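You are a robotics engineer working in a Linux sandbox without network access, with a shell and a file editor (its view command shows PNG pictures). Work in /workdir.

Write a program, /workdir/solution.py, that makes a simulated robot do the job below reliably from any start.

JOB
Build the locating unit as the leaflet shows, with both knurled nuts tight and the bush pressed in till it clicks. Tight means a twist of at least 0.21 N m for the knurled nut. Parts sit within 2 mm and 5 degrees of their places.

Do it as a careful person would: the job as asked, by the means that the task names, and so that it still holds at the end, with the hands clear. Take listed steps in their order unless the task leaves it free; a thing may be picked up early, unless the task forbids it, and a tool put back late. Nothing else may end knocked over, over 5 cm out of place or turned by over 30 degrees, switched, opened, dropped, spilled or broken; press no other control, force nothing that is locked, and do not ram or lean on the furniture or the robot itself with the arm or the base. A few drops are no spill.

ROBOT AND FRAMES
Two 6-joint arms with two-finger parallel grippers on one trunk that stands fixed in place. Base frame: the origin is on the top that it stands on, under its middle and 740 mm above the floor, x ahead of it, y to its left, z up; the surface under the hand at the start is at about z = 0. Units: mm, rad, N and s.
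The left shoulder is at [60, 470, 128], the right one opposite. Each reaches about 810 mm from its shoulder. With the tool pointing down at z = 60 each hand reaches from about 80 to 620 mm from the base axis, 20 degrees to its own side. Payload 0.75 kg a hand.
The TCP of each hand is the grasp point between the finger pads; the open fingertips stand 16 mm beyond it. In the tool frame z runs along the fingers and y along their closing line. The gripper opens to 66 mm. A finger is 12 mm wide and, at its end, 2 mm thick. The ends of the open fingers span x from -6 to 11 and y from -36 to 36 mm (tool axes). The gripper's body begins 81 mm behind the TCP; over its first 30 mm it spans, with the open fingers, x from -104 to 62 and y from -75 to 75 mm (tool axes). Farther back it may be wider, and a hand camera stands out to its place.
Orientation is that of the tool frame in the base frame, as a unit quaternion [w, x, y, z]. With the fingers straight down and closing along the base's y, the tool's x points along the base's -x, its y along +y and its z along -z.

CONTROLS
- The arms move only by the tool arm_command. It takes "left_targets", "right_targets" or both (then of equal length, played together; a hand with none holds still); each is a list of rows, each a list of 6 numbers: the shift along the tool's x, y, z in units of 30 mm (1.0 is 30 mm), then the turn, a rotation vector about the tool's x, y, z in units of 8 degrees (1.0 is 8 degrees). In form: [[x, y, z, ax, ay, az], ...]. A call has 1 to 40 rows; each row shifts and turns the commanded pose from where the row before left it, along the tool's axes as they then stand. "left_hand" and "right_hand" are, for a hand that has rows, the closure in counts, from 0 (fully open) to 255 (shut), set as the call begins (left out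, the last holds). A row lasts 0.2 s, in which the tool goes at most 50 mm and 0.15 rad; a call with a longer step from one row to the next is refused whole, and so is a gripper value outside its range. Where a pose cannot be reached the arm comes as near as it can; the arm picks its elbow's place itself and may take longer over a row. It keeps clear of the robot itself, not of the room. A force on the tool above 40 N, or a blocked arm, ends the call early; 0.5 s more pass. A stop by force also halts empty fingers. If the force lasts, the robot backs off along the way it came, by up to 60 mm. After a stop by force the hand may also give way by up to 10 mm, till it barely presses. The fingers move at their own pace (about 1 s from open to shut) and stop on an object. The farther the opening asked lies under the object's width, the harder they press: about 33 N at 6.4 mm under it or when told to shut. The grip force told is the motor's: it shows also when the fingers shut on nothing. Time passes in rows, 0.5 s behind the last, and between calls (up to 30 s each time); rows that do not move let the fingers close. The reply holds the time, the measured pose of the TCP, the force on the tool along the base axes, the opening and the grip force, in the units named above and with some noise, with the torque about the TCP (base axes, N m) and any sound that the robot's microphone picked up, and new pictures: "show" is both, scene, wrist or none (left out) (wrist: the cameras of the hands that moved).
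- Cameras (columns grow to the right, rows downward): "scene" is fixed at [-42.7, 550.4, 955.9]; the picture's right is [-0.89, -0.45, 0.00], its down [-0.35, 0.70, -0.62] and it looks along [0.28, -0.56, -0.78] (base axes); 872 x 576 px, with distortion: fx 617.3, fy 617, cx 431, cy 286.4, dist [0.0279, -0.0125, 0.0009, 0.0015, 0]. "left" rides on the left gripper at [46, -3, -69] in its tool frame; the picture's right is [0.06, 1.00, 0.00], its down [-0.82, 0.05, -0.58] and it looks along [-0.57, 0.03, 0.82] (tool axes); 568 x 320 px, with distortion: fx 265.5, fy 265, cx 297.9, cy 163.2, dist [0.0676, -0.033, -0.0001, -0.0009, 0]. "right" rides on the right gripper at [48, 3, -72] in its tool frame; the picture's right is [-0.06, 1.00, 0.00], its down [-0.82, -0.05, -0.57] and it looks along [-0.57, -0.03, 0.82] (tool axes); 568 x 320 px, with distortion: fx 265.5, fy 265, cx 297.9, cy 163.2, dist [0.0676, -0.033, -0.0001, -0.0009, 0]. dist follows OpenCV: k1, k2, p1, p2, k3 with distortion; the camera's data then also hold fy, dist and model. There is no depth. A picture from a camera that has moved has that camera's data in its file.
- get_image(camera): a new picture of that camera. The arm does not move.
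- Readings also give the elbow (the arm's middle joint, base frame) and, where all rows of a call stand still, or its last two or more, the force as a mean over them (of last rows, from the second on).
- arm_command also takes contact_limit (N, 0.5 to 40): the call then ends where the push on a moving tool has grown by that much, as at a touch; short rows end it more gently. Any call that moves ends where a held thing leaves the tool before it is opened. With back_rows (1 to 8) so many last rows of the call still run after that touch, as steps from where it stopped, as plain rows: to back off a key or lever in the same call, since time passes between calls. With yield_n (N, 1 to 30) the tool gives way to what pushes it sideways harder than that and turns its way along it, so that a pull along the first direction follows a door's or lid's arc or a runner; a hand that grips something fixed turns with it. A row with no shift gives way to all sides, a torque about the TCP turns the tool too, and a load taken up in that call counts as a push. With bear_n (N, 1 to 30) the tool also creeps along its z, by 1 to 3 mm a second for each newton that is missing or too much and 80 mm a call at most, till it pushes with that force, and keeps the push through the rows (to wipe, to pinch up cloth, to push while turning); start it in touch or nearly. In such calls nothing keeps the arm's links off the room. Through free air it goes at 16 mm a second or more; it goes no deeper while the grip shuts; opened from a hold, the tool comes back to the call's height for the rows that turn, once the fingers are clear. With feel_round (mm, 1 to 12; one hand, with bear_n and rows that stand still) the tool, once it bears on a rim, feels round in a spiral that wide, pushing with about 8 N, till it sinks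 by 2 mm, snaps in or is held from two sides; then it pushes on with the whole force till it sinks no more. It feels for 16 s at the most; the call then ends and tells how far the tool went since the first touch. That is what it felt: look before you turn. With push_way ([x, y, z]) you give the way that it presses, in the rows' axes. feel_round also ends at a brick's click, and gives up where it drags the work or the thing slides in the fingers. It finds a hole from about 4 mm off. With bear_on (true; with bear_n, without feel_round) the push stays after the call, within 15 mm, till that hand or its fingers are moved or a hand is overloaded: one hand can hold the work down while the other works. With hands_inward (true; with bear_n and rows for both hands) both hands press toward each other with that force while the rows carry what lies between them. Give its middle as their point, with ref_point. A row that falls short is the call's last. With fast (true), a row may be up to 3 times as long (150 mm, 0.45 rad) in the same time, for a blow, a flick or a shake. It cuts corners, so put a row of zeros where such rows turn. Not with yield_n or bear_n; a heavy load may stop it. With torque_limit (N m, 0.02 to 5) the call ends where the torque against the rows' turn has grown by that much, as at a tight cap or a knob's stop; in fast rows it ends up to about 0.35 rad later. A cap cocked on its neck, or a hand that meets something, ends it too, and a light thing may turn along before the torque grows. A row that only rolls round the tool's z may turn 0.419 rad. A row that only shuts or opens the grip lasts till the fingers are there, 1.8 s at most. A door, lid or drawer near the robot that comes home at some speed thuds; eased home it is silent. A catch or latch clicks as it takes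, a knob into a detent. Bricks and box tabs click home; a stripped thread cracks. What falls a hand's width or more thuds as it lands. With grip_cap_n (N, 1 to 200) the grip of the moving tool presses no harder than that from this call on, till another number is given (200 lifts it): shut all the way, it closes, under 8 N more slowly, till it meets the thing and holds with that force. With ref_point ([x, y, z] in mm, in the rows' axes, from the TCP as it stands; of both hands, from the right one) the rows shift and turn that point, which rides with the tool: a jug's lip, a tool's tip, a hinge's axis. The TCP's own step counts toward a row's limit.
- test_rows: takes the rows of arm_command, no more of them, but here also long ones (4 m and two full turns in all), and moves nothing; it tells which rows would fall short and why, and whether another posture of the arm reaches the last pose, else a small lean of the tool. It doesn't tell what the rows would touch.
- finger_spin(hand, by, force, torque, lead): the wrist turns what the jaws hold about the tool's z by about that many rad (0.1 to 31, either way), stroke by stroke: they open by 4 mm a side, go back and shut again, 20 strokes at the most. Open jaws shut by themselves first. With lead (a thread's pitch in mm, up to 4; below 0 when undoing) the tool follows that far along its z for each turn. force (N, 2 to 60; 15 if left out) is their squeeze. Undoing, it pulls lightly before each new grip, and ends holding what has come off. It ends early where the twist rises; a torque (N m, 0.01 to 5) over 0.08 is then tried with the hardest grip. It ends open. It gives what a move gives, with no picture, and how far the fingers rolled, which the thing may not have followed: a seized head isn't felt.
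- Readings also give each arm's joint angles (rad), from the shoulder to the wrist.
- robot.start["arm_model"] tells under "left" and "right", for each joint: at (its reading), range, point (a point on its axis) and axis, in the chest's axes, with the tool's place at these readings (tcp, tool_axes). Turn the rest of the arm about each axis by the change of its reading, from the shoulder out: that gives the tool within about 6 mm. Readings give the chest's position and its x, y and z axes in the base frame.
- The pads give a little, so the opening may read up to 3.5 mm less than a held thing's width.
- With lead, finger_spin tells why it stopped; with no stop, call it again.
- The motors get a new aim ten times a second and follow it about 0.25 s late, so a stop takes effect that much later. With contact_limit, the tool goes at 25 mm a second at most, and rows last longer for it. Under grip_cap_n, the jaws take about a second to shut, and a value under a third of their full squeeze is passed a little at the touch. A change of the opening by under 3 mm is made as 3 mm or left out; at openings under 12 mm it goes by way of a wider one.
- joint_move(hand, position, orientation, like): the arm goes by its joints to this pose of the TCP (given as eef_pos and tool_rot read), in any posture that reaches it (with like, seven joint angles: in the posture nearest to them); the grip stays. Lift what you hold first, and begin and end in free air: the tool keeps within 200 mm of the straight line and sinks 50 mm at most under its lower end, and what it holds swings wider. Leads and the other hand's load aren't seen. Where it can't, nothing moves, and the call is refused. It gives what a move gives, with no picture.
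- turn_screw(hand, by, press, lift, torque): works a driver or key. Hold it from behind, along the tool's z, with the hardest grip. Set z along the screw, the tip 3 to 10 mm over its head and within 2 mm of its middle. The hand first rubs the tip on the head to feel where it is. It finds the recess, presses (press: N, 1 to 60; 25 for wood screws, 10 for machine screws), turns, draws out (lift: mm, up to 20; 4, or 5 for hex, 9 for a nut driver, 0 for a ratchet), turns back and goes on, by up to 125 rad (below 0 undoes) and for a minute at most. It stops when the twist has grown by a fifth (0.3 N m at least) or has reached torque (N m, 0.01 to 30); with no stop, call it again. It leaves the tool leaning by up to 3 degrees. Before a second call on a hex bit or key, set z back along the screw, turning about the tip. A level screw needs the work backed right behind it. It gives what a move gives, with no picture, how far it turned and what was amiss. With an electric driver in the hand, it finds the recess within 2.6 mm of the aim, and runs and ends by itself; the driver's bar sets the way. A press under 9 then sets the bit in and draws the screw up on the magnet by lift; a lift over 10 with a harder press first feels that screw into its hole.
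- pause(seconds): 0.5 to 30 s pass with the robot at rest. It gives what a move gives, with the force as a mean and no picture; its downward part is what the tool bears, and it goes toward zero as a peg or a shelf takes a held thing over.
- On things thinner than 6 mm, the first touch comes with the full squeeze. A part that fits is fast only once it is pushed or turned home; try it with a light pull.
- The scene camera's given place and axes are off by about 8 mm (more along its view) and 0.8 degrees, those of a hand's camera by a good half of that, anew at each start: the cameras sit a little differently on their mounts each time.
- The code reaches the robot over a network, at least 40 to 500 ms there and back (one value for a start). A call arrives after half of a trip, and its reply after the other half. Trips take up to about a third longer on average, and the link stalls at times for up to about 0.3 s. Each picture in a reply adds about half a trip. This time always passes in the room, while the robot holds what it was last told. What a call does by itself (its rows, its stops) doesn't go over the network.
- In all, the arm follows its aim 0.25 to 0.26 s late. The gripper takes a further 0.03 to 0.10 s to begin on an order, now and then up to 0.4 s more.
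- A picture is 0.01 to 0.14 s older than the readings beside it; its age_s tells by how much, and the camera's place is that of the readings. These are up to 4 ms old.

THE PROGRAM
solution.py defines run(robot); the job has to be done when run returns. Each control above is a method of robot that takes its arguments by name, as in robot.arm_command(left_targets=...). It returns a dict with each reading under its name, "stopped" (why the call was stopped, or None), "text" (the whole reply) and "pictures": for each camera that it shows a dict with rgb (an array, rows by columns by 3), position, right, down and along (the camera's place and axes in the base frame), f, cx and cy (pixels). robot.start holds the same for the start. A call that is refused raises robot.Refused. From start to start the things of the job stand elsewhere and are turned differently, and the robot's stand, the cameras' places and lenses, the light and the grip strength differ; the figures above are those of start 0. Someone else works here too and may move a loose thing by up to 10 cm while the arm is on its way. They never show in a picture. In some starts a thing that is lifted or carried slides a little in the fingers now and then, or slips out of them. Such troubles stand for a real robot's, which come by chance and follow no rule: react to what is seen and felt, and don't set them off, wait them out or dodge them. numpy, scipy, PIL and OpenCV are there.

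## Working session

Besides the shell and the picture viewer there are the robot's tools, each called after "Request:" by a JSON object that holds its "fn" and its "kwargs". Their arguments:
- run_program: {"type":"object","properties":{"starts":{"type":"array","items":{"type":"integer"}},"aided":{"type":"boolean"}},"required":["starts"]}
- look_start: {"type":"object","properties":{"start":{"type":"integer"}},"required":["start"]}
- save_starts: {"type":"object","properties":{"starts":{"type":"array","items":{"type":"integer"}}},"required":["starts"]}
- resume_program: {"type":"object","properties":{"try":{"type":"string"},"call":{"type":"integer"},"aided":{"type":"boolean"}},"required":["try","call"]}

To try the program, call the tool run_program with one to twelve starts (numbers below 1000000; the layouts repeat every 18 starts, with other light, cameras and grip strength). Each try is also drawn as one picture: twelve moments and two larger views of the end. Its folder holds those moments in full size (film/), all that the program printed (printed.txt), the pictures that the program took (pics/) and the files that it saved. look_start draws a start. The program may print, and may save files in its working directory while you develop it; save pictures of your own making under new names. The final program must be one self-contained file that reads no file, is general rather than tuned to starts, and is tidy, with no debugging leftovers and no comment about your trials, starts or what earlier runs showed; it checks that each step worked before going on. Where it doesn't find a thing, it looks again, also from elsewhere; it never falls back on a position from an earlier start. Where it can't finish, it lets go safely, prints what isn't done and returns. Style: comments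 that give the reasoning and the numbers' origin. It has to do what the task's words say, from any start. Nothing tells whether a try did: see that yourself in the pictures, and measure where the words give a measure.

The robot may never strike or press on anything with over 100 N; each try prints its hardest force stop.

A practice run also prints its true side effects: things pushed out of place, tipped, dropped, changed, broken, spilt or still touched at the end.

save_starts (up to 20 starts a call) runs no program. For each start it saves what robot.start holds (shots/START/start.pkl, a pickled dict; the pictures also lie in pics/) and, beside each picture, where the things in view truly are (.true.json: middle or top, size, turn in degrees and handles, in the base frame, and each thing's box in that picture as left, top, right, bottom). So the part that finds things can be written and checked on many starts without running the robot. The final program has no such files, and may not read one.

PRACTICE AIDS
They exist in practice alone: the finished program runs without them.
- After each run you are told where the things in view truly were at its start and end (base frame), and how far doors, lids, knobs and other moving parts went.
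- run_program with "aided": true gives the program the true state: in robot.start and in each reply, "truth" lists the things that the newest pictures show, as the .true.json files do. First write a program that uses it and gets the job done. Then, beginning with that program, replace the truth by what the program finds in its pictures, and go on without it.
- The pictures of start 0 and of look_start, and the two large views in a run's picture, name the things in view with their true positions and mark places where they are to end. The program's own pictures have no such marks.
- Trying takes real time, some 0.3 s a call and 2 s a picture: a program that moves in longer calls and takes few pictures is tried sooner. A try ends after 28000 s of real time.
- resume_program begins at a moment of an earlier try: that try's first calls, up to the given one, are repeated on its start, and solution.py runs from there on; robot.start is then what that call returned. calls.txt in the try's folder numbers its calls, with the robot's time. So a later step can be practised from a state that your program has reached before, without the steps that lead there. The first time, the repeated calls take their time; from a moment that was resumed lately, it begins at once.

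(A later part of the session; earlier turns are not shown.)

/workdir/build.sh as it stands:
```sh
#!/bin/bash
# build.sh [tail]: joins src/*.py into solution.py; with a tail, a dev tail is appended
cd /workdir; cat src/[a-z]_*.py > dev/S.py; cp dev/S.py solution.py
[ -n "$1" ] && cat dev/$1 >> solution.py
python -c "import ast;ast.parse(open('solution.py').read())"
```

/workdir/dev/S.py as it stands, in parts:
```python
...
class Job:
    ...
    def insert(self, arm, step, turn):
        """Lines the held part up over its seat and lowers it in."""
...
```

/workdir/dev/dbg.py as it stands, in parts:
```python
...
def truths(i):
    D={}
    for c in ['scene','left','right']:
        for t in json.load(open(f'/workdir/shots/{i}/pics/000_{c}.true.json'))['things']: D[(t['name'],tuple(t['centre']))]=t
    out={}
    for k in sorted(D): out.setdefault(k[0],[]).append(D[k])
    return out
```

```bash
cd /workdir && cat src/g_job.py; cat dev/dbg.py dev/ed.py dev/dims.py
```

```text
# ---------------------------------------------------------------------------------------------- the job

class Step:
    """A part's seat in the base's frame, and the height of its underside where it first meets the unit."""

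    def __init__(self, kind, y, seat, entry):
        self.kind, self.entry, self.part = kind, entry, None
        self.seat = pose((0, y, seat), rot_z(np.pi / 2))


def leaflet_steps(side):
    """Of each pair, the one away from the parts board comes first, so that no part is carried over its twin."""
    return ([Step('dowel', y * DOWEL_Y, 7, BASE_TOP) for y in (side, -side)]
            + [Step(kind, 0, seat, STUD_TOP) for kind, seat in (('riser', 24), ('blue shim', 54), ('red shim', 59), ('retainer', 62))]
            + [Step('washer', y * STUD_Y, 76, STUD_TOP) for y in (side, -side)]
            + [Step('nut', y * STUD_Y, 80, STUD_TOP) for y in (side, -side)]
            + [Step('bush', 0, 62, 76), Step('ring', 0, 79, 79), Step('pin', 0, 64, 91)])


WANTED = {'leaflet': 1, 'base': 1, 'board': 1, 'riser': 1, 'green shim': 1, 'blue shim': 1, 'red shim': 1,
          'retainer': 1, 'ring': 1, 'nut': 2, 'bush': 1, 'washer': 2, 'dowel': 2, 'pin': 1}
ON_BOARD = ('nut', 'bush', 'washer', 'dowel')


class Job:
    def __init__(self, robot):
        self.robot, self.world = robot, World()
        self.arms = [Arm(robot, self.world, hand) for hand in HANDS]
        self.scene = self.world.put(Thing(), camera_pose(robot.start['pictures']['scene']), spread(7, 12, 0.7, 0.7))
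        self.steps = []

    @property
    def base(self):
        return self.world.all('base')[0]

    def use(self, arm):
        """One arm works at a time, with the other out of its way."""
        for other in self.arms:
            if other is not arm:
                other.park()
        return arm

    # ---- finding things

    def scene_view(self):
        return self.world.view(self.robot.get_image(camera='scene')['pictures']['scene'], self.scene)

    def missing(self):
        return [kind for kind, count in WANTED.items() if len(self.world.all(kind)) < count]

    def discover(self, view, kinds, **area):
        for kind in kinds:
            while kind in self.missing():
                matches = self.world.search(view, kind, **area)
                if not matches:
                    break
                thing = self.world.enter(Thing(kind), matches[0])
                if 'shim' in kind and matches[0].rest == RAIL_TOP:
                    self.world.put(Thing('rails'), raised(thing.pose, -RAIL_TOP), np.zeros(6))

    def calibrate(self, arm):
        """Finds the arm's errors from views of the base, and its camera's mount from its fingers."""
        self.use(arm)
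        centre, seen = self.base.pose[:3, 3] + (0, 0, BASE_TOP), 0
        for distance, tilt, turns in ((300, 15, (0, 40, -40)), (250, 30, (-70, -45)), (230, 5, (-140, -110)),
                                      (230, 20, (0, 20, -20)), (250, 30, (70, 45)), (230, 5, (140, 110)), (260, 15, (-20, 20))):
            for tool in itertools.islice(arm.viewpoints(centre, distance, tilt, turns), 1):
                view = arm.travel(tool, opening=66, look=True)
                self.world.track(view.with_fingers(), arm.tool, fingers(arm.width))
                view.mask_fingers(inverse(arm.camera.local), arm.width)
                seen += self.world.track(view, self.base)
        if seen < 3:
            raise Trouble(f'the {arm.hand} camera could not make out the base')

    def survey(self, places, kinds, distance=300):
        """Looks at places from above until nothing of these kinds is missing."""
        for place in places:
            if not set(kinds) & set(self.missing()):
                return
            for arm in sorted(self.arms, key=lambda arm: np.linalg.norm(SHOULDER[arm.hand][:2] - place)):
                tool = next(arm.viewpoints(np.r_[place, 20], distance, 20, (0, 30, -30, 60, -60, 100, -100)), None)
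                if tool is not None:
                    view = self.use(arm).travel(tool, opening=66, look=True)
                    for landmark in self.world.all('base') + self.world.all('board'):
                        self.world.track(view, landmark)
                    self.discover(view, kinds)
                    break

    def prepare(self):
        for arm in self.arms:
            arm.regain_track()
            arm.follow(arm.line(arm.aim, pose((*arm.aim[:2, 3], max(arm.aim[2, 3], 300)), arm.aim[:3, :3]), 20))
            arm.park()
        self.discover(self.scene_view(), [kind for kind in WANTED if kind not in ON_BOARD + ('pin',)])
        for arm in self.arms:
            self.calibrate(arm)
        self.world.track(self.scene_view(), self.base)
        board = self.world.all('board')[0]
        self.survey([board.pose[:2, 3]], ON_BOARD, 240)
        self.survey([(x, y) for y in (-330, -110, 110, 330) for x in (180, 420)], list(WANTED))
        self.steps = leaflet_steps(1 if self.base.pose[1, 1] * (self.base.pose[1, 3] - board.pose[1, 3]) > 0 else -1)

    def refind(self, part):
        """Looks for a part that is not where it was: first around that place, then everywhere."""
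        place = part.pose[:2, 3]
        self.world.drop(part)
        near = [place + shift for shift in ((0, 0), (-90, 0), (0, 90), (0, -90), (90, 0))]
        self.survey(near + [(x, y) for y in (-330, -110, 110, 330) for x in (180, 420)], [part.kind], 260)

    # ---- handling parts

    def loose(self, kind):
        return [thing for thing in self.world.all(kind) if thing.parent is None]

    def plans(self, step):
        place = self.base.pose @ step.seat
        rise, upright, options = step.entry - step.seat[2, 3] + 19, step.kind == 'nut', []
        for part in self.loose(step.kind):
            options += [(plan, part) for plan in direct_plans(self.world, self.arms, part, part.pose, place, rise, upright)]
        if not options or min(plan.cost for plan, _ in options) > 7:
            for part in self.loose(step.kind):
                for plan in relay_plans(self.world, self.arms, part, place, rise, upright):
                    plan.cost += 3
                    options.append((plan, part))
        return sorted(options, key=lambda option: option[0].cost), place

    def take(self, plan, part):
        """Picks a part up. Tells whether it is in the hand."""
        arm, width = self.use(plan.arm), GRIPS[part.kind][0]
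        hold = pose(rotation=rot_z(plan.take_turn)) @ grasp(part.kind, plan.lean)
        for height in (90, 40):
            target = arm.within_reach(raised(part.pose @ hold, height))
            view = arm.travel(target, opening=width + PLAY, look=True) if height == 90 else arm.approach(target, look=True)
            self.world.fade(part, 1, spread(1, 0, 0, 1))
            if not self.world.track(view, part):
                self.refind(part)
                return False
        arm.learn()
        arm.approach(raised(part.pose @ hold, 25), beyond=17)
        arm.learn()
        arm.glide(part.pose @ hold)
        arm.follow([], opening=0)
        arm.follow([])
        if not -5 < arm.width - width < 2:
            arm.follow([], opening=width + PLAY)
            arm.glide(raised(arm.aim, 40), 8)
            self.refind(part)
            return False
        # The fingers have centred the part and squared it to themselves; along them it is where it was.
        local = inverse(arm.tool.pose) @ part.pose @ pose(rotation=rot_z(plan.take_turn))
        slip = between(inverse(grasp(part.kind, plan.lean)), local) * (1, 0, 1, 0, 1, 0)
        self.world.put(part, moved(inverse(grasp(part.kind, plan.lean)), slip), IN_HAND, arm.tool)
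        arm.held = part
        arm.bias = np.zeros(6)
        arm.glide(raised(arm.aim, 25))
        self.check_hold(arm, arm.glide(arm.within_reach(raised(arm.aim, 20)), 8, look=True))
        return True

    def check_hold(self, arm, view):
        """Measures the part in the hand anew, as it may have slid."""
        part = arm.held
        for slide in (0.3, 3):
            self.world.fade(part, 1, slide * np.array([1, 0.2, 1, 0.3 * DEG, 2 * DEG, 0.3 * DEG]))
            if self.world.track(view, part):
                return
        if arm.width < GRIPS[part.kind][0] - 6:
            raise Trouble(f'the {part.kind} has slipped out')

    def watch(self, arm, view):
        """Measures the held part and the unit in one view."""
        self.check_hold(arm, view)
        for thing in [self.base] + [step.part for step in self.steps if step.part][-4:]:
            self.world.track(view, thing)

    @staticmethod
    def tool_for(arm, place):
        """The tool's pose that brings the held part to a place."""
        return place @ inverse(arm.held.local)

    def set_down(self, arm, place):
        part = arm.held
        self.check_hold(arm, arm.travel(raised(self.tool_for(arm, place), 30), look=True))
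        arm.approach(raised(self.tool_for(arm, place), 8))
        arm.learn()
        arm.glide(raised(self.tool_for(arm, place), -1.5), 2)
        self.let_go(arm)
        self.world.put(part, pose((*part.pose[:2, 3], 0), rot_z(heading(part.pose[:3, 0]))), spread(2, 0.3, 0.2, 3))
        arm.glide(raised(arm.aim, 40), 6)

    def let_go(self, arm):
        arm.follow([], opening=GRIPS[arm.held.kind][0] + PLAY - 4)
        arm.held = None

    def insert(self, arm, step, turn):
        """Lines the held part up over its seat and lowers it in."""
        part = arm.held
        seat = lambda height: self.tool_for(arm, raised(self.base.pose @ step.seat, height - step.seat[2, 3]) @ pose(rotation=rot_z(turn)))
        self.watch(arm, arm.travel(arm.within_reach(seat(step.entry + 35)), look=True))
        for attempt in range(4):
            for _ in range(4):
                view = arm.approach(seat(step.entry + 4), look=True)
                arm.learn()
                self.watch(arm, view)
                miss = between(seat(step.entry + 4) @ part.local, part.pose)
                print(f'    over the seat, off by {miss[:3].round(2)} mm {(miss[3:] / DEG).round(2)} deg')
                if np.linalg.norm(miss[:2]) < 1.2:
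                    break
            solids, last = self.world.solids(without=[part]), step.seat[2, 3] - 1.5
            while arm.room(seat(last), arm.width + 1, solids) < 0.8 and last < step.entry:
                last += 0.5
            if step.kind == 'nut':
                last = step.entry - 3
            height = max(step.entry - 5, last)
            arm.approach(seat(step.entry + 4), beyond=step.entry + 4 - height)
            while True:
                lag = part.pose[2, 3] - height
                print(f'    lowered to {height:.1f}, lag {lag:.2f}, off {between(seat(height) @ part.local, part.pose)[:2].round(2)}', arm.reply[arm.hand + '_contact_force'])
                if lag > 3 and height > last:
                    self.wiggle(arm)
                    lag = part.pose[2, 3] - height
                    print(f'    wiggled, lag {lag:.2f}')
                if lag > 3 or height <= last:
                    break
                height = max(height - 8, last)
                arm.glide(seat(height))
            self.watch(arm, arm.look())
            print(f'    end: part at {between(self.base.pose @ step.seat @ pose(rotation=rot_z(turn)), part.pose).round(3)}')
            if part.pose[2, 3] < last + 4.5:
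                return
            arm.glide(seat(step.entry + 10))
        raise Trouble(f'the {step.kind} does not go in')

    @staticmethod
    def wiggle(arm):
        """Circles the tool while it bears lightly, so that the part's chamfer finds the hole."""
        centre = arm.aim
        angles = np.linspace(0, 4 * np.pi, 17)[1:]
        poses = [pose(1.8 * np.sin(a / 4) ** 0.5 * np.array([np.cos(a), np.sin(a), 0])) @ centre for a in angles[:-1]]
        arm.follow([arm.reading_for(each) for each in poses + [centre]])

    def tighten(self, arm):
        for _ in range(4):
            reply = self.robot.finger_spin(hand=arm.hand, by=25, force=15, torque=0.35, lead=1.5)
            arm.note(reply)
            print(reply['text'])
            if 'twist' in reply['text']:
                break
        arm.held = None
        arm._lose_track()

    def press(self, arm, step):
        """Presses on the bush's flange with the tips of the fingers."""
        centre = (self.base.pose @ step.seat)[:3, 3]
        tool = pose(centre + (0, 0, 17), arm.aim[:3, :3]) @ pose((-2, 0, -15.5))
        arm.approach(raised(tool, 16), opening=19.5)
        arm.learn()
        arm.approach(raised(tool, 16), beyond=10)
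        for depth in (0, 5, 10, 15, 20):
            arm.glide(raised(tool, -depth), 2)
            print('    press', depth, (arm.tool.pose[:3, 3] - tool[:3, 3]).round(2), arm.reply[arm.hand + '_contact_force'], arm.reply.get('sound'))
            if 'click' in arm.reply['text']:
                print(arm.reply['text'])
                break
        arm.glide(raised(tool, 30), 5)

    def do(self, step):
        for _ in range(8):
            options, place = self.plans(step)
            if not options:
                raise Trouble(f'no way to reach the {step.kind}')
            plan, part = options[0]
            print(f'{step.kind}: {plan.arm.hand} arm, lean {plan.lean / DEG:.0f}, cost {plan.cost:.1f}', '' if plan.place is place else 'by way of the top')
            arm = plan.arm
            if not self.take(plan, part):
                continue
            if plan.place is not place:
                self.set_down(arm, plan.place @ pose(rotation=rot_z(plan.put_turn)))
                continue
            self.insert(arm, step, plan.put_turn)
            if step.kind == 'nut':
                self.tighten(arm)
            else:
                self.let_go(arm)
            self.world.put(part, step.seat, spread(0.5, 3, 1.5, 0.5), self.base)
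            step.part = part
            view = arm.glide(arm.within_reach(raised(arm.aim, 35)), 5, look=True)
            arm.regain_track()
            self.world.track(view, self.base)
            print('    seated', self.world.track(view, part), between(step.seat, part.local).round(3))
            if step.kind == 'bush':
                self.press(arm, step)
                self.world.put(part, step.seat, spread(0.5, 3, 1.5, 0.5), self.base)
                view = arm.look()
                self.world.track(view, self.base)
                print('    seated', self.world.track(view, part), between(step.seat, part.local).round(3))
            return
        raise Trouble(f'the {step.kind} could not be fitted')


# How well a part's pose in the hand is known before a picture of it.
IN_HAND = np.array([1.5, 0.5, 1.2, 1 * DEG, 1.5 * DEG, 1 * DEG])


def run(robot):
    job = Job(robot)
    job.prepare()
    for step in job.steps:
        job.do(step)
    for arm in job.arms:
        arm.park()
import numpy as np, cv2, pickle, json
np.set_printoptions(precision=2, suppress=True, linewidth=200)
def overlay(S,view,items,sc=2,gamma=.75):
    """items: (shape, pose in camera, colour)"""
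    im=((np.clip(view.image,0,255)/255)**gamma*255); im[view.valid==0]*=(1,.7,1)
    im=cv2.resize(im.astype(np.uint8),None,fx=sc,fy=sc,interpolation=cv2.INTER_CUBIC)
    for it in items:
        shape,M,col=it[:3]
        E=shape.edges(S.inverse(M)[:3,3]); P=S.apply(M,E[:,:3]); ok=view.shows(P)
        if len(it)>3 and it[3] is not None: ok&=~it[3].hide(P,np.zeros(3))
        for u in (view.project(P[ok])+.5)*sc-.5: cv2.circle(im,tuple(int(x) for x in u.round()),0 if sc<3 else 1,col,-1)
    return im
def montage(ims,n,path):
    h=max(i.shape[0] for i in ims); w=max(i.shape[1] for i in ims)
    ims=[np.pad(i,((0,h-i.shape[0]),(0,w-i.shape[1]),(0,0))) for i in ims]
    while len(ims)%n: ims.append(ims[0]*0)
    cv2.imwrite(path,np.vstack([np.hstack(ims[i:i+n]) for i in range(0,len(ims),n)])[:,:,::-1])
def campose(S,p):
    u,_,v=np.linalg.svd(np.array([p['right'],p['down'],p['along']]).T); return S.pose(p['position'],u@v)
NAMES={'riser':'riser block','retainer':'pin retainer','ring':'rest ring','pin':'bullet nose pin','board':'parts board','nut':'knurled nut','bush':'pin bush','washer':'thick washer'}
def truths(i):
    D={}
    for c in ['scene','left','right']:
        for t in json.load(open(f'/workdir/shots/{i}/pics/000_{c}.true.json'))['things']: D[(t['name'],tuple(t['centre']))]=t
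    out={}
    for k in sorted(D): out.setdefault(k[0],[]).append(D[k])
    return out
def sub(p,a,b):
    import glob
    p=glob.glob(f'/workdir/src/{p}_*.py')[0] if len(p)==1 else p
    s=open(p).read(); assert s.count(a)>=1,('MISSING',p,a[:70]); open(p,'w').write(s.replace(a,b))
def cut(p,a,b,new):
    """replaces from the start of a up to the start of b"""
    import glob
    p=glob.glob(f'/workdir/src/{p}_*.py')[0]; s=open(p).read(); i=s.index(a); j=s.index(b,i+1) if b else len(s); open(p,'w').write(s[:i]+new+s[j:])
"""fits a shape's sizes to views with known poses. obs: list of (view, pose in camera, others, key, sigma6)"""
import numpy as np, S
def fit(make,x0,sig,obs,names=None,its=6):
    x=np.array(x0,float); sig=np.array(sig,float); n=len(x); keys=sorted({o[3] for o in obs}); K={k:n+2*i for i,k in enumerate(keys)}
    N=n+2*len(keys); z=np.zeros(N); z[:n]=x; z0=z.copy(); pri=np.r_[sig,np.full(N-n,.7)]; D=[np.zeros(6) for o in obs]
    for it in range(its):
        H=np.diag(1/pri**2); b=-(z-z0)/pri**2; width=[1.5,1.2,1,.8,.7,.6,.6,.6][it]; sh=make(*z[:n]); shs=[make(*(z[:n]+1e-4*np.eye(n)[j])) for j in range(n)]; st=[]; qs=[]
        for (v,M0,others,key,s6),d in zip(obs,D):
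            k=K[key]; M=S.moved(M0@S.pose((z[k],z[k+1],0)),d); eye=S.inverse(M)[:3,3]
            def allE(s):
                h=s.body.hide; s.body.hide=lambda p,e:np.zeros(len(p),bool); E=s.edges(eye); s.body.hide=h; return E
            E=allE(sh); Es=[allE(s) for s in shs]
            if any(len(e)!=len(E) for e in Es): st.append(None); continue
            P=S.apply(M,E[:,:3]); ok=~sh.body.hide(E[:,:3],eye)&v.shows(P)&~others.hide(P,np.zeros(3))
            if ok.sum()<12: st.append(None); continue
            P=P[ok]; R=M[:3,:3]; px=v.project(P); nr=v.normals(P,E[ok,3:]@R.T); pull=nr*v.focal/P[:,2:]; pull=np.c_[pull,-(pull*P[:,:2]).sum(1)/P[:,2]]@R
            Jp=np.c_[pull,np.cross(E[ok,:3],pull)]; J=np.zeros((len(P),N)); J[:,k:k+2]=pull[:,:2]
            for j in range(n): J[:,j]=((Es[j][ok,:3]-E[ok,:3])*1e4*pull).sum(1)
            o,s=v.crossings(px,nr,4,sh.contrast); near=s*np.exp(-.5*(o/width)**2); t=near.sum(1)+1e-9; r=(near*o).sum(1)/t; w=t/(t+.25)*min(1,60/len(P))/.4**2
            qs.append((s*(abs(o)<.5)).max(1).mean())
            A=Jp.T@(Jp*w[:,None])+np.diag(1/s6**2); B=Jp.T@(J*w[:,None]); a=Jp.T@(w*r)-d/s6**2; Ai=np.linalg.inv(A)
            H+=J.T@(J*w[:,None])-B.T@Ai@B; b+=J.T@(w*r)-B.T@Ai@a; st.append((Ai,B,a))
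        dz=np.linalg.solve(H,b); z+=dz
        for d,s in zip(D,st):
            if s: d+=s[0]@(s[2]-s[1]@dz)
    sd=np.sqrt(np.diag(np.linalg.inv(H)))[:n]
    print(len(qs),'views q(.5px) %.2f'%np.mean(qs),' '.join(f'{nm}={a:.2f}±{s:.2f}' for nm,a,s in zip(make.__code__.co_varnames,z,sd)))
    return z[:n]
c=S.circle; rp=S.round_part
def plate(t):
    return lambda hx=62,hy=20,tx=62,ty=20,r1=5.7,r2=6.25,x1=48,x2=26: S.Shape([S.block(62,20,t)],[S.rectangle(tx,ty,t),S.rectangle(hx,hy,0)]+[c(r,t,s*x) for s in(-1,1) for x,r in((x1,r1),(x2,r2))])
MAKE={
 'washer':lambda R=13,rt=12.8,ri=6,t=4:rp([(R,0),(R,t)],[(R,0),(rt,t),(ri,t)],[],None),
 'nut':lambda R=15,rb=14.7,rt=14.5,ri=6,t=20:rp([(R,0),(R,20)],[(rb,0),(rt,t),(ri,t)],[],None),
 'dowel':lambda R=6,rb=5.5,rt=5.3,t=65:rp([(R,0),(R,65)],[(rb,0),(rt,t)],[],None),
 'bush':lambda R=11,rb=10.7,rf=14,zf=14,rt=13.7,ri=8.5,t=17:rp([(R,0),(R,zf),(rf,zf),(rf,t)],[(rb,0),(rf,zf),(rt,t),(ri,t)],[],None),
 'ring':lambda R=17,rt=16.8,ri=8.5,t=12:rp([(R,0),(R,t)],[(R,0),(rt,t),(ri,t)],[],None),
 'pin':lambda rs=7.5,zs=27,R=11.3,r1=11.3,r2=8.7,rt=4,t=74:rp([(rs,0),(rs,zs),(R,zs),(r1,56),(r2,66),(rt,t)],[(rs,0),(R,zs),(rt,t)],[],None),
 'riser':plate(30),'blue shim':plate(5),'red shim':plate(3),
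 'retainer':lambda hx=62,hy=20,tx=62,ty=20,r1=5.7,r2=6.25,rc=12.3,w1=14,w2=17.5,wz=14:S.Shape([S.block(62,20,14)],[S.rectangle(tx,ty,14),S.rectangle(hx,hy,0),c(rc,14),c(w1,wz),c(w2,wz)]+[c(r,14,s*x) for s in(-1,1) for x,r in((48,r1),(26,r2))]),
 'base':lambda tx=54.3,ty=89.3,bx=55,by=90,lx=-42.1,lw=6.9,ll=45,hr=6.5,sr=4,st=90,R=5,wr=5.1,wz=28,wx=41,wy=76,sy=48,dy=26:S.Shape([S.block(54.5,89.5,24)],[S.rectangle(tx,ty,24),S.rectangle(bx,by,0,spacing=7),S.rectangle(lw,ll,24,lx)]+[c(hr,24,0,y) for y in(-dy,dy)]+[c(sr,st,0,y) for y in(-sy,sy)]+[c(wr,wz,x,y) for x in(-wx,wx) for y in(-wy,wy)],turned=[(0,y,[(R,24),(R,st)]) for y in(-sy,sy)]),
 'board':lambda tx=129.6,ty=74.6,bx=130,by=75:S.Shape([S.block(130,75,22)],[S.rectangle(tx,ty,22,spacing=6),S.rectangle(bx,by,0,spacing=12)]),
}
```

```bash
cd /workdir && cat tmp/d1.py tmp/s1.py tmp/r2.py tmp/col.py; cat shots/0/pics/000_scene.true.json | head -c 3000
```

```text
import sys,time; sys.path.insert(0,'/workdir/dev')
import S,dims; from dbg import *
obs={}
for i in(6,13,16,4):
    data,things=pickle.load(open(f'tmp/rec{i}.pkl','rb')); L=pickle.load(open(f'runs/{"004" if i==4 else "005"}_start{i}/log.pkl','rb'))
    W=S.World()
    for k,M in things: W.put(S.Thing(k),M,np.zeros(6))
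    for d in data:
        v=S.View(L[d['k']]['pictures'][d['h']],None); v.mask_fingers(S.inverse(d['mount']),d['width'])
        for j,(th,m) in enumerate(zip(W.things,d['ms'])):
            if m[1]>.6 and m[2]>.6 and m[5]<300 and m[4]<5.5 and len(obs.get(th.kind,[]))<130 and (th.kind!='base' or d['k']%2): obs.setdefault(th.kind,[]).append((v,S.inverse(d['cam'])@th.pose,W.solids(d['cam'],[th]),(i,j),S.spread(.3,.3,.1,.1)))
for k,mk in dims.MAKE.items():
    print(k,end=': '); dims.fit(mk,mk.__defaults__,[1.5]*len(mk.__defaults__),obs[k])
import sys,time; sys.path.insert(0,'/workdir/dev')
import S; from dbg import *
cv2.setNumThreads(1)
for i in map(int,sys.argv[1:]):
    st=pickle.load(open(f'shots/{i}/start.pkl','rb')); p=st['pictures']['scene']; T=truths(i)
    W=S.World(); cam=W.put(S.Thing(),campose(S,p),S.spread(6,10,.6,.6)); v=W.view(p,cam); out=f'{i} wood {v.wood}'; t0=time.time()
    for kind in['leaflet','base','board','riser','green shim','blue shim','red shim','retainer','ring','pin']:
        t=time.time(); ms=W.search(v,kind)
        if not ms: out+=f'\n   {kind}: NONE {time.time()-t:.1f}s'; continue
        m=ms[0]; th=W.enter(S.Thing(kind),m); tt=T.get(NAMES.get(kind,kind))
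        e=(th.pose[:2,3]-tt[0]['centre'][:2]) if tt else th.pose[:2,3]
        far=[x for x in ms if np.linalg.norm((cam.pose@x.pose)[:2,3]-th.pose[:2,3])>30]
        out+=f'\n   {kind}: e {e.round()} q {m.quality:.2f} c {m.colour:.2f} seen {m.seen:.2f} st {m.strain:.1f} 2nd {far[0].quality if far else 0:.2f} {time.time()-t:.1f}s'
    print(out)
    cv2.imwrite(f'tmp/s{i}.png',overlay(S,v,[(t.shape,S.inverse(cam.pose)@t.pose,(255,0,255)) for t in W.things if t.kind],2)[:,:,::-1])
# replay with things set from truth: statistics of true matches, tints, and the search's false finds
import sys,time; sys.path.insert(0,'/workdir/dev')
import S; from dbg import *
cv2.setNumThreads(1)
i=int(sys.argv[1]); L=pickle.load(open(f'runs/{"004" if i==4 else "005"}_start{i}/log.pkl','rb'))
class R: start=pickle.load(open(f'shots/{i}/start.pkl','rb'))
J=S.Job(R); W=J.world; arms={a.hand:a for a in J.arms}; T=truths(i)
v=W.view(R.start['pictures']['scene'],J.scene)
W.put(S.Thing('base'),S.pose({4:(241,49,0),6:(339,48.7,0),16:(295,99,0),13:(337.6,-50.3,0)}[i]),S.spread(3,.1,.05,.5))
for k in S.WANTED:
    for t in T.get(NAMES.get(k,k),[]):
        M=S.pose((*t['centre'][:2],t['foot_top_z'][0]),S.rot_z(np.radians(t['yaw'])))
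        if k=='leaflet': M=M@S.pose((0,0,0),S.rot_z(np.pi/2))@S.pose((-20,0,0))
        W.put(S.Thing(k),M,S.spread(.4 if k!='leaflet' else 3,.2,.1,.4))
data=[]
for pas in(0,1):
  for k,r in enumerate(L):
    h=r.get('hand')
    if h not in r['pictures'] or 'leaf' in r['tag'] or r['tag']=='finger': continue
    a=arms[h]; a.note(r); v=a._view(r)
    if pas==0: W.track(v.with_fingers(),a.tool,S.fingers(a.width))
    v.mask_fingers(S.inverse(a.camera.local),a.width); ms=[]
    for th in list(W.things):
        if th.kind:
            m=W.match(v,th)
            if m.convincing and th.kind not in('leaflet','pin','dowel','washer') and m.pose[2,3]<400: W.absorb(th,m)
            ms.append((th.kind,m.seen,m.quality,m.colour,m.strain,m.pose[2,3]))
    if pas: data.append(dict(i=i,k=k,h=h,cam=a.camera.pose.copy(),mount=a.camera.local.copy(),width=a.width,ms=ms,wood=v.wood))
for a in J.arms: print(np.degrees(a.joints.offsets),a.camera.local[:3,3])
pickle.dump((data,[(t.kind,t.pose) for t in W.things if t.kind]),open(f'tmp/rec{i}.pkl','wb'))
for kind in S.WANTED:
    M=np.array([m[1:] for d in data for m in d['ms'] if m[0]==kind and m[1]>.5 and m[5]<380])
    if len(M): print(kind,len(M),'q',np.percentile(M[:,1],[0,10,50]),'c',np.percentile(M[:,2],[0,10,50]),'s',np.percentile(M[:,3],[50,90,100]))
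print([(t.kind,t.pose[:3,3].round(1).tolist()) for t in W.things if t.kind in('base','board')])
import sys,time; sys.path.insert(0,'/workdir/dev')
import S; from dbg import *
acc={}
def collect(v,cam,W):
    for th in W.things:
        if not th.kind: continue
        M=S.inverse(cam)@th.pose; sk=th.shape.skin; sk=sk[~th.shape.body.hide(sk,S.inverse(M)[:3,3])]; P=S.apply(M,sk)
        ok=v.shows(P)&~W.solids(cam,[th]).hide(P,np.zeros(3))
        if ok.sum()>3 and (M[2,3]<450 or v.focal[0]>400): t=S.sample(v.tints,v.project(P[ok])[None])[0]-v.wood; acc.setdefault(th.kind,[]).append(np.r_[np.median(t,0),np.median(S.sample(v.image,v.project(P[ok])[None])[0].max(1))])
for i in(4,6,13,16):
    data,things=pickle.load(open(f'tmp/rec{i}.pkl','rb')); L=pickle.load(open(f'runs/{"004" if i==4 else "005"}_start{i}/log.pkl','rb'))
    W=S.World()
    for k,M in things: W.put(S.Thing(k),M,np.zeros(6))
    ws={}
    for d in data:
        v=S.View(L[d['k']]['pictures'][d['h']],None); v.mask_fingers(S.inverse(d['mount']),d['width']); v.wood=d['wood']; collect(v,d['cam'],W)
        t=v.tints[v.valid>0]; w=(t[:,0]>.1)&(t[:,0]<.5)&(t[:,1]<-.18)&(t[:,1]>-.7)&(t[:,2]>4.2); ws.setdefault(d['h'],[]).append(np.median(t[w],0))
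    for h in ws: print(i,h,'wood',np.percentile(ws[h],[5,50,95],axis=0).T.round(2).tolist())
for k,a in acc.items(): print(k,len(a),np.percentile(a,[2,10,50,90,98],axis=0).T.round(2).tolist())
{"time_s": 0.0, "things": [{"name": "riser block", "centre": [175.0, -102.0, 15.0], "size": [124.0, 40.0, 30.0], "yaw": 165.0, "tilt": 0, "foot_top_z": [0.0, 30.0], "box": [453, 287, 518, 344]}, {"name": "blue shim", "centre": [307.0, 351.0, 23.0], "size": [124.0, 40.0, 5.0], "yaw": -60.0, "tilt": 0, "foot_top_z": [20.0, 25.0], "box": [274, 455, 302, 502]}, {"name": "red shim", "centre": [177.0, 276.0, 22.0], "size": [124.0, 40.0, 3.0], "yaw": -60.0, "tilt": 0, "foot_top_z": [20.0, 23.0], "box": [371, 450, 398, 532]}, {"name": "pin retainer", "centre": [317.0, 150.0, 7.0], "size": [124.0, 40.0, 14.0], "yaw": -163.0, "tilt": 0, "foot_top_z": [0.0, 14.0], "box": [312, 375, 388, 410]}, {"name": "dowel", "centre": [442.0, -228.0, 38.0], "size": [12.0, 12.0, 65.0], "yaw": 101.0, "tilt": 0, "foot_top_z": [5.0, 70.0], "box": [390, 205, 396, 225]}, {"name": "thick washer", "centre": [477.0, -410.0, 36.0], "size": [26.0, 26.0, 4.0], "yaw": 101.0, "tilt": 0, "foot_top_z": [34.0, 38.0], "box": [413, 158, 425, 167]}, {"name": "dowel", "centre": [454.0, -287.0, 38.0], "size": [12.0, 12.0, 65.0], "yaw": 101.0, "tilt": 0, "foot_top_z": [5.0, 70.0], "box": [399, 186, 405, 206]}, {"name": "thick washer", "centre": [403.0, -424.0, 36.0], "size": [26.0, 26.0, 4.0], "yaw": 101.0, "tilt": 0, "foot_top_z": [34.0, 38.0], "box": [445, 164, 457, 173]}, {"name": "rest ring", "centre": [205.0, -12.0, 6.0], "size": [34.0, 34.0, 12.0], "yaw": 122.0, "tilt": 0, "foot_top_z": [0.0, 12.0], "box": [440, 338, 459, 357]}, {"name": "bullet nose pin", "centre": [317.0, -227.0, 37.0], "size": [23.0, 23.0, 74.0], "yaw":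 113.0, "tilt": 0, "foot_top_z": [0.0, 74.0], "box": [441, 225, 453, 254]}, {"name": "knurled nut", "centre": [367.0, -232.0, 32.0], "size": [30.0, 30.0, 20.0], "yaw": 101.0, "tilt": 0, "foot_top_z": [22.0, 42.0], "box": [419, 222, 434, 237]}, {"name": "knurled nut", "centre": [379.0, -296.0, 32.0], "size": [30.0, 30.0, 20.0], "yaw": 101.0, "tilt": 0, "foot_top_z": [22.0, 42.0], "box": [428, 201, 442, 216]}, {"name": "pin bush", "centre": [391.0, -360.0, 31.0], "size": [28.0, 28.0, 17.0], "yaw": 101.0, "tilt": 0, "foot_top_z": [22.0, 39.0], "box": [437, 182, 450, 196]}, {"name": "parts board", "centre": [419.0, -319.0, 19.0], "size": [260.0, 150.0, 37.0], "yaw": -79.0, "tilt": 0, "foot_top_z": [0.0, 37.0], "box": [372, 156, 471, 256]}, {"name": "green shim", "centre": [242.0, 313.0, 22.0], "size": [124.0, 40.0, 4.0], "yaw": -60.0, "tilt": 0, "foot_top_z": [20.0, 24.0], "box": [321, 452, 350, 534]}, {"name": "shim rest", "centre": [242.0, 313.0, 10.0], "size": [80.0, 220.0, 20.0], "yaw": -60.0, "tilt": 0, "foot_top_z": [0.0, 20.0], "box": [266, 464, 408, 524]}]}
```

View /workdir/start0/pics/000_scene.png

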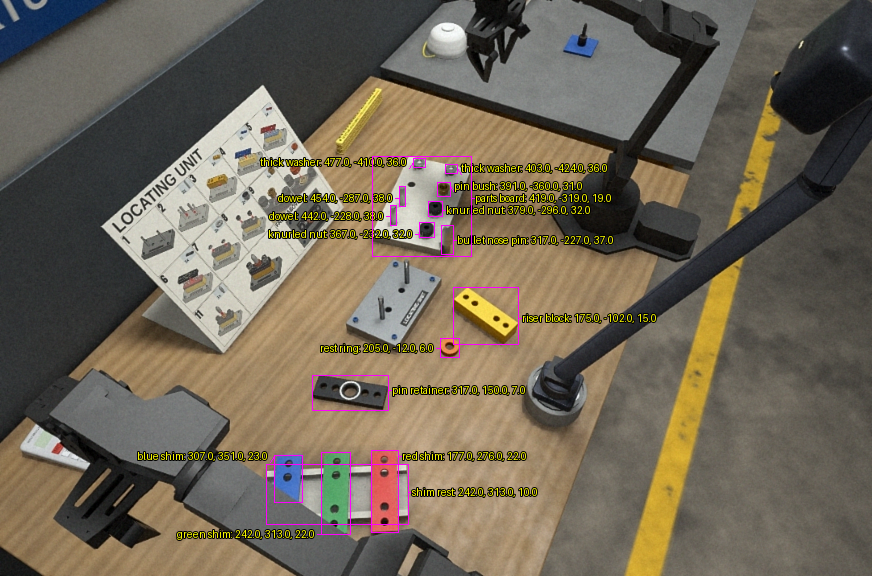

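```bash
cd /workdir && export OMP_NUM_THREADS=1 OPENBLAS_NUM_THREADS=1 && ./build.sh && sed -i 's/dims.fit(mk,mk.__defaults__,/dims.fit(mk,np.array(mk.__defaults__)+.013,/' tmp/d1.py && time python tmp/d1.py; python - <<'E'
import sys; sys.path.insert(0,'dev')
from dbg import *
from collections import Counter
c=Counter()
for i in range(18):
    for k,v in truths(i).items():
        for t in v: c[(k,tuple(t['size']))]+=1
for k in sorted(c): print(k,c[k])
E
```

```text
washer: 49 views q(.5px) 0.60 R=12.77±0.02 rt=12.77±0.01 ri=6.01±0.01 t=3.46±0.05
nut: 104 views q(.5px) 0.59 R=15.04±0.01 rb=14.28±0.03 rt=14.75±0.01 ri=5.62±0.01 t=20.44±0.04
dowel: 66 views q(.5px) 0.74 R=5.86±0.01 rb=5.51±1.50 rt=4.88±0.01 t=65.22±0.07
bush: 45 views q(.5px) 0.80 R=11.48±0.06 rb=10.44±0.11 rf=13.72±0.01 zf=16.83±0.11 rt=13.70±0.01 ri=8.51±1.50 t=16.92±0.10
ring: 14 views q(.5px) 0.89 R=16.85±0.04 rt=16.87±0.02 ri=8.36±0.03 t=11.57±0.08
pin: 41 views q(.5px) 0.73 rs=7.72±0.02 zs=26.80±0.09 R=11.43±0.02 r1=11.54±0.02 r2=9.01±0.04 rt=4.04±0.02 t=74.09±0.07
riser: 31 views q(.5px) 0.97 hx=61.46±0.07 hy=19.39±0.06 tx=61.94±0.04 ty=19.90±0.01 r1=5.51±0.02 r2=6.11±0.02 x1=48.20±0.03 x2=26.12±0.03
blue shim: 25 views q(.5px) 0.86 hx=62.01±1.50 hy=19.47±0.11 tx=61.96±0.04 ty=20.01±0.02 r1=5.66±0.03 r2=6.26±0.02 x1=48.07±0.04 x2=26.09±0.03
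red shim: 29 views q(.5px) 0.84 hx=61.23±0.24 hy=19.58±0.03 tx=62.01±0.04 ty=20.09±0.02 r1=5.79±0.02 r2=6.33±0.02 x1=48.14±0.04 x2=26.07±0.03
retainer: 37 views q(.5px) 0.73 hx=62.01±1.50 hy=19.53±0.04 tx=61.88±0.05 ty=19.94±0.02 r1=5.76±0.03 r2=6.59±0.03 rc=11.50±0.03 w1=14.85±0.02 w2=18.04±0.02 wz=14.68±0.04
base: 79 views q(.5px) 0.79 tx=54.27±0.02 ty=89.21±0.02 bx=54.62±0.04 by=89.49±0.08 lx=-42.09±0.02 lw=6.87±0.02 ll=45.01±0.04 hr=6.51±0.02 sr=3.90±0.02 st=90.18±0.05 R=4.74±0.01 wr=4.95±0.02 wz=28.41±0.06 wx=41.07±0.03 wy=76.09±0.03 sy=48.09±0.02 dy=25.98±0.03
board: 23 views q(.5px) 0.97 tx=129.58±0.05 ty=74.61±0.03 bx=130.01±1.50 by=74.39±0.08
('blue shim', (124.0, 40.0, 5.0)) 18
('bullet nose pin', (23.0, 23.0, 74.0)) 18
('dowel', (12.0, 12.0, 65.0)) 36
('folding rule', (235.0, 17.0, 34.0)) 2
('green shim', (124.0, 40.0, 4.0)) 16
('knurled nut', (30.0, 30.0, 20.0)) 36
('leaflet', (420.0, 193.0, 265.0)) 14
('parts board', (260.0, 150.0, 37.0)) 18
('pin bush', (28.0, 28.0, 17.0)) 18
('pin retainer', (124.0, 40.0, 14.0)) 18
('red shim', (124.0, 40.0, 3.0)) 18
('rest ring', (34.0, 34.0, 12.0)) 18
('riser block', (124.0, 40.0, 30.0)) 18
('shim rest', (80.0, 220.0, 20.0)) 4
('thick washer', (26.0, 26.0, 4.0)) 36
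real	0m14.656s
user	0m13.628s
sys	0m1.840s
```

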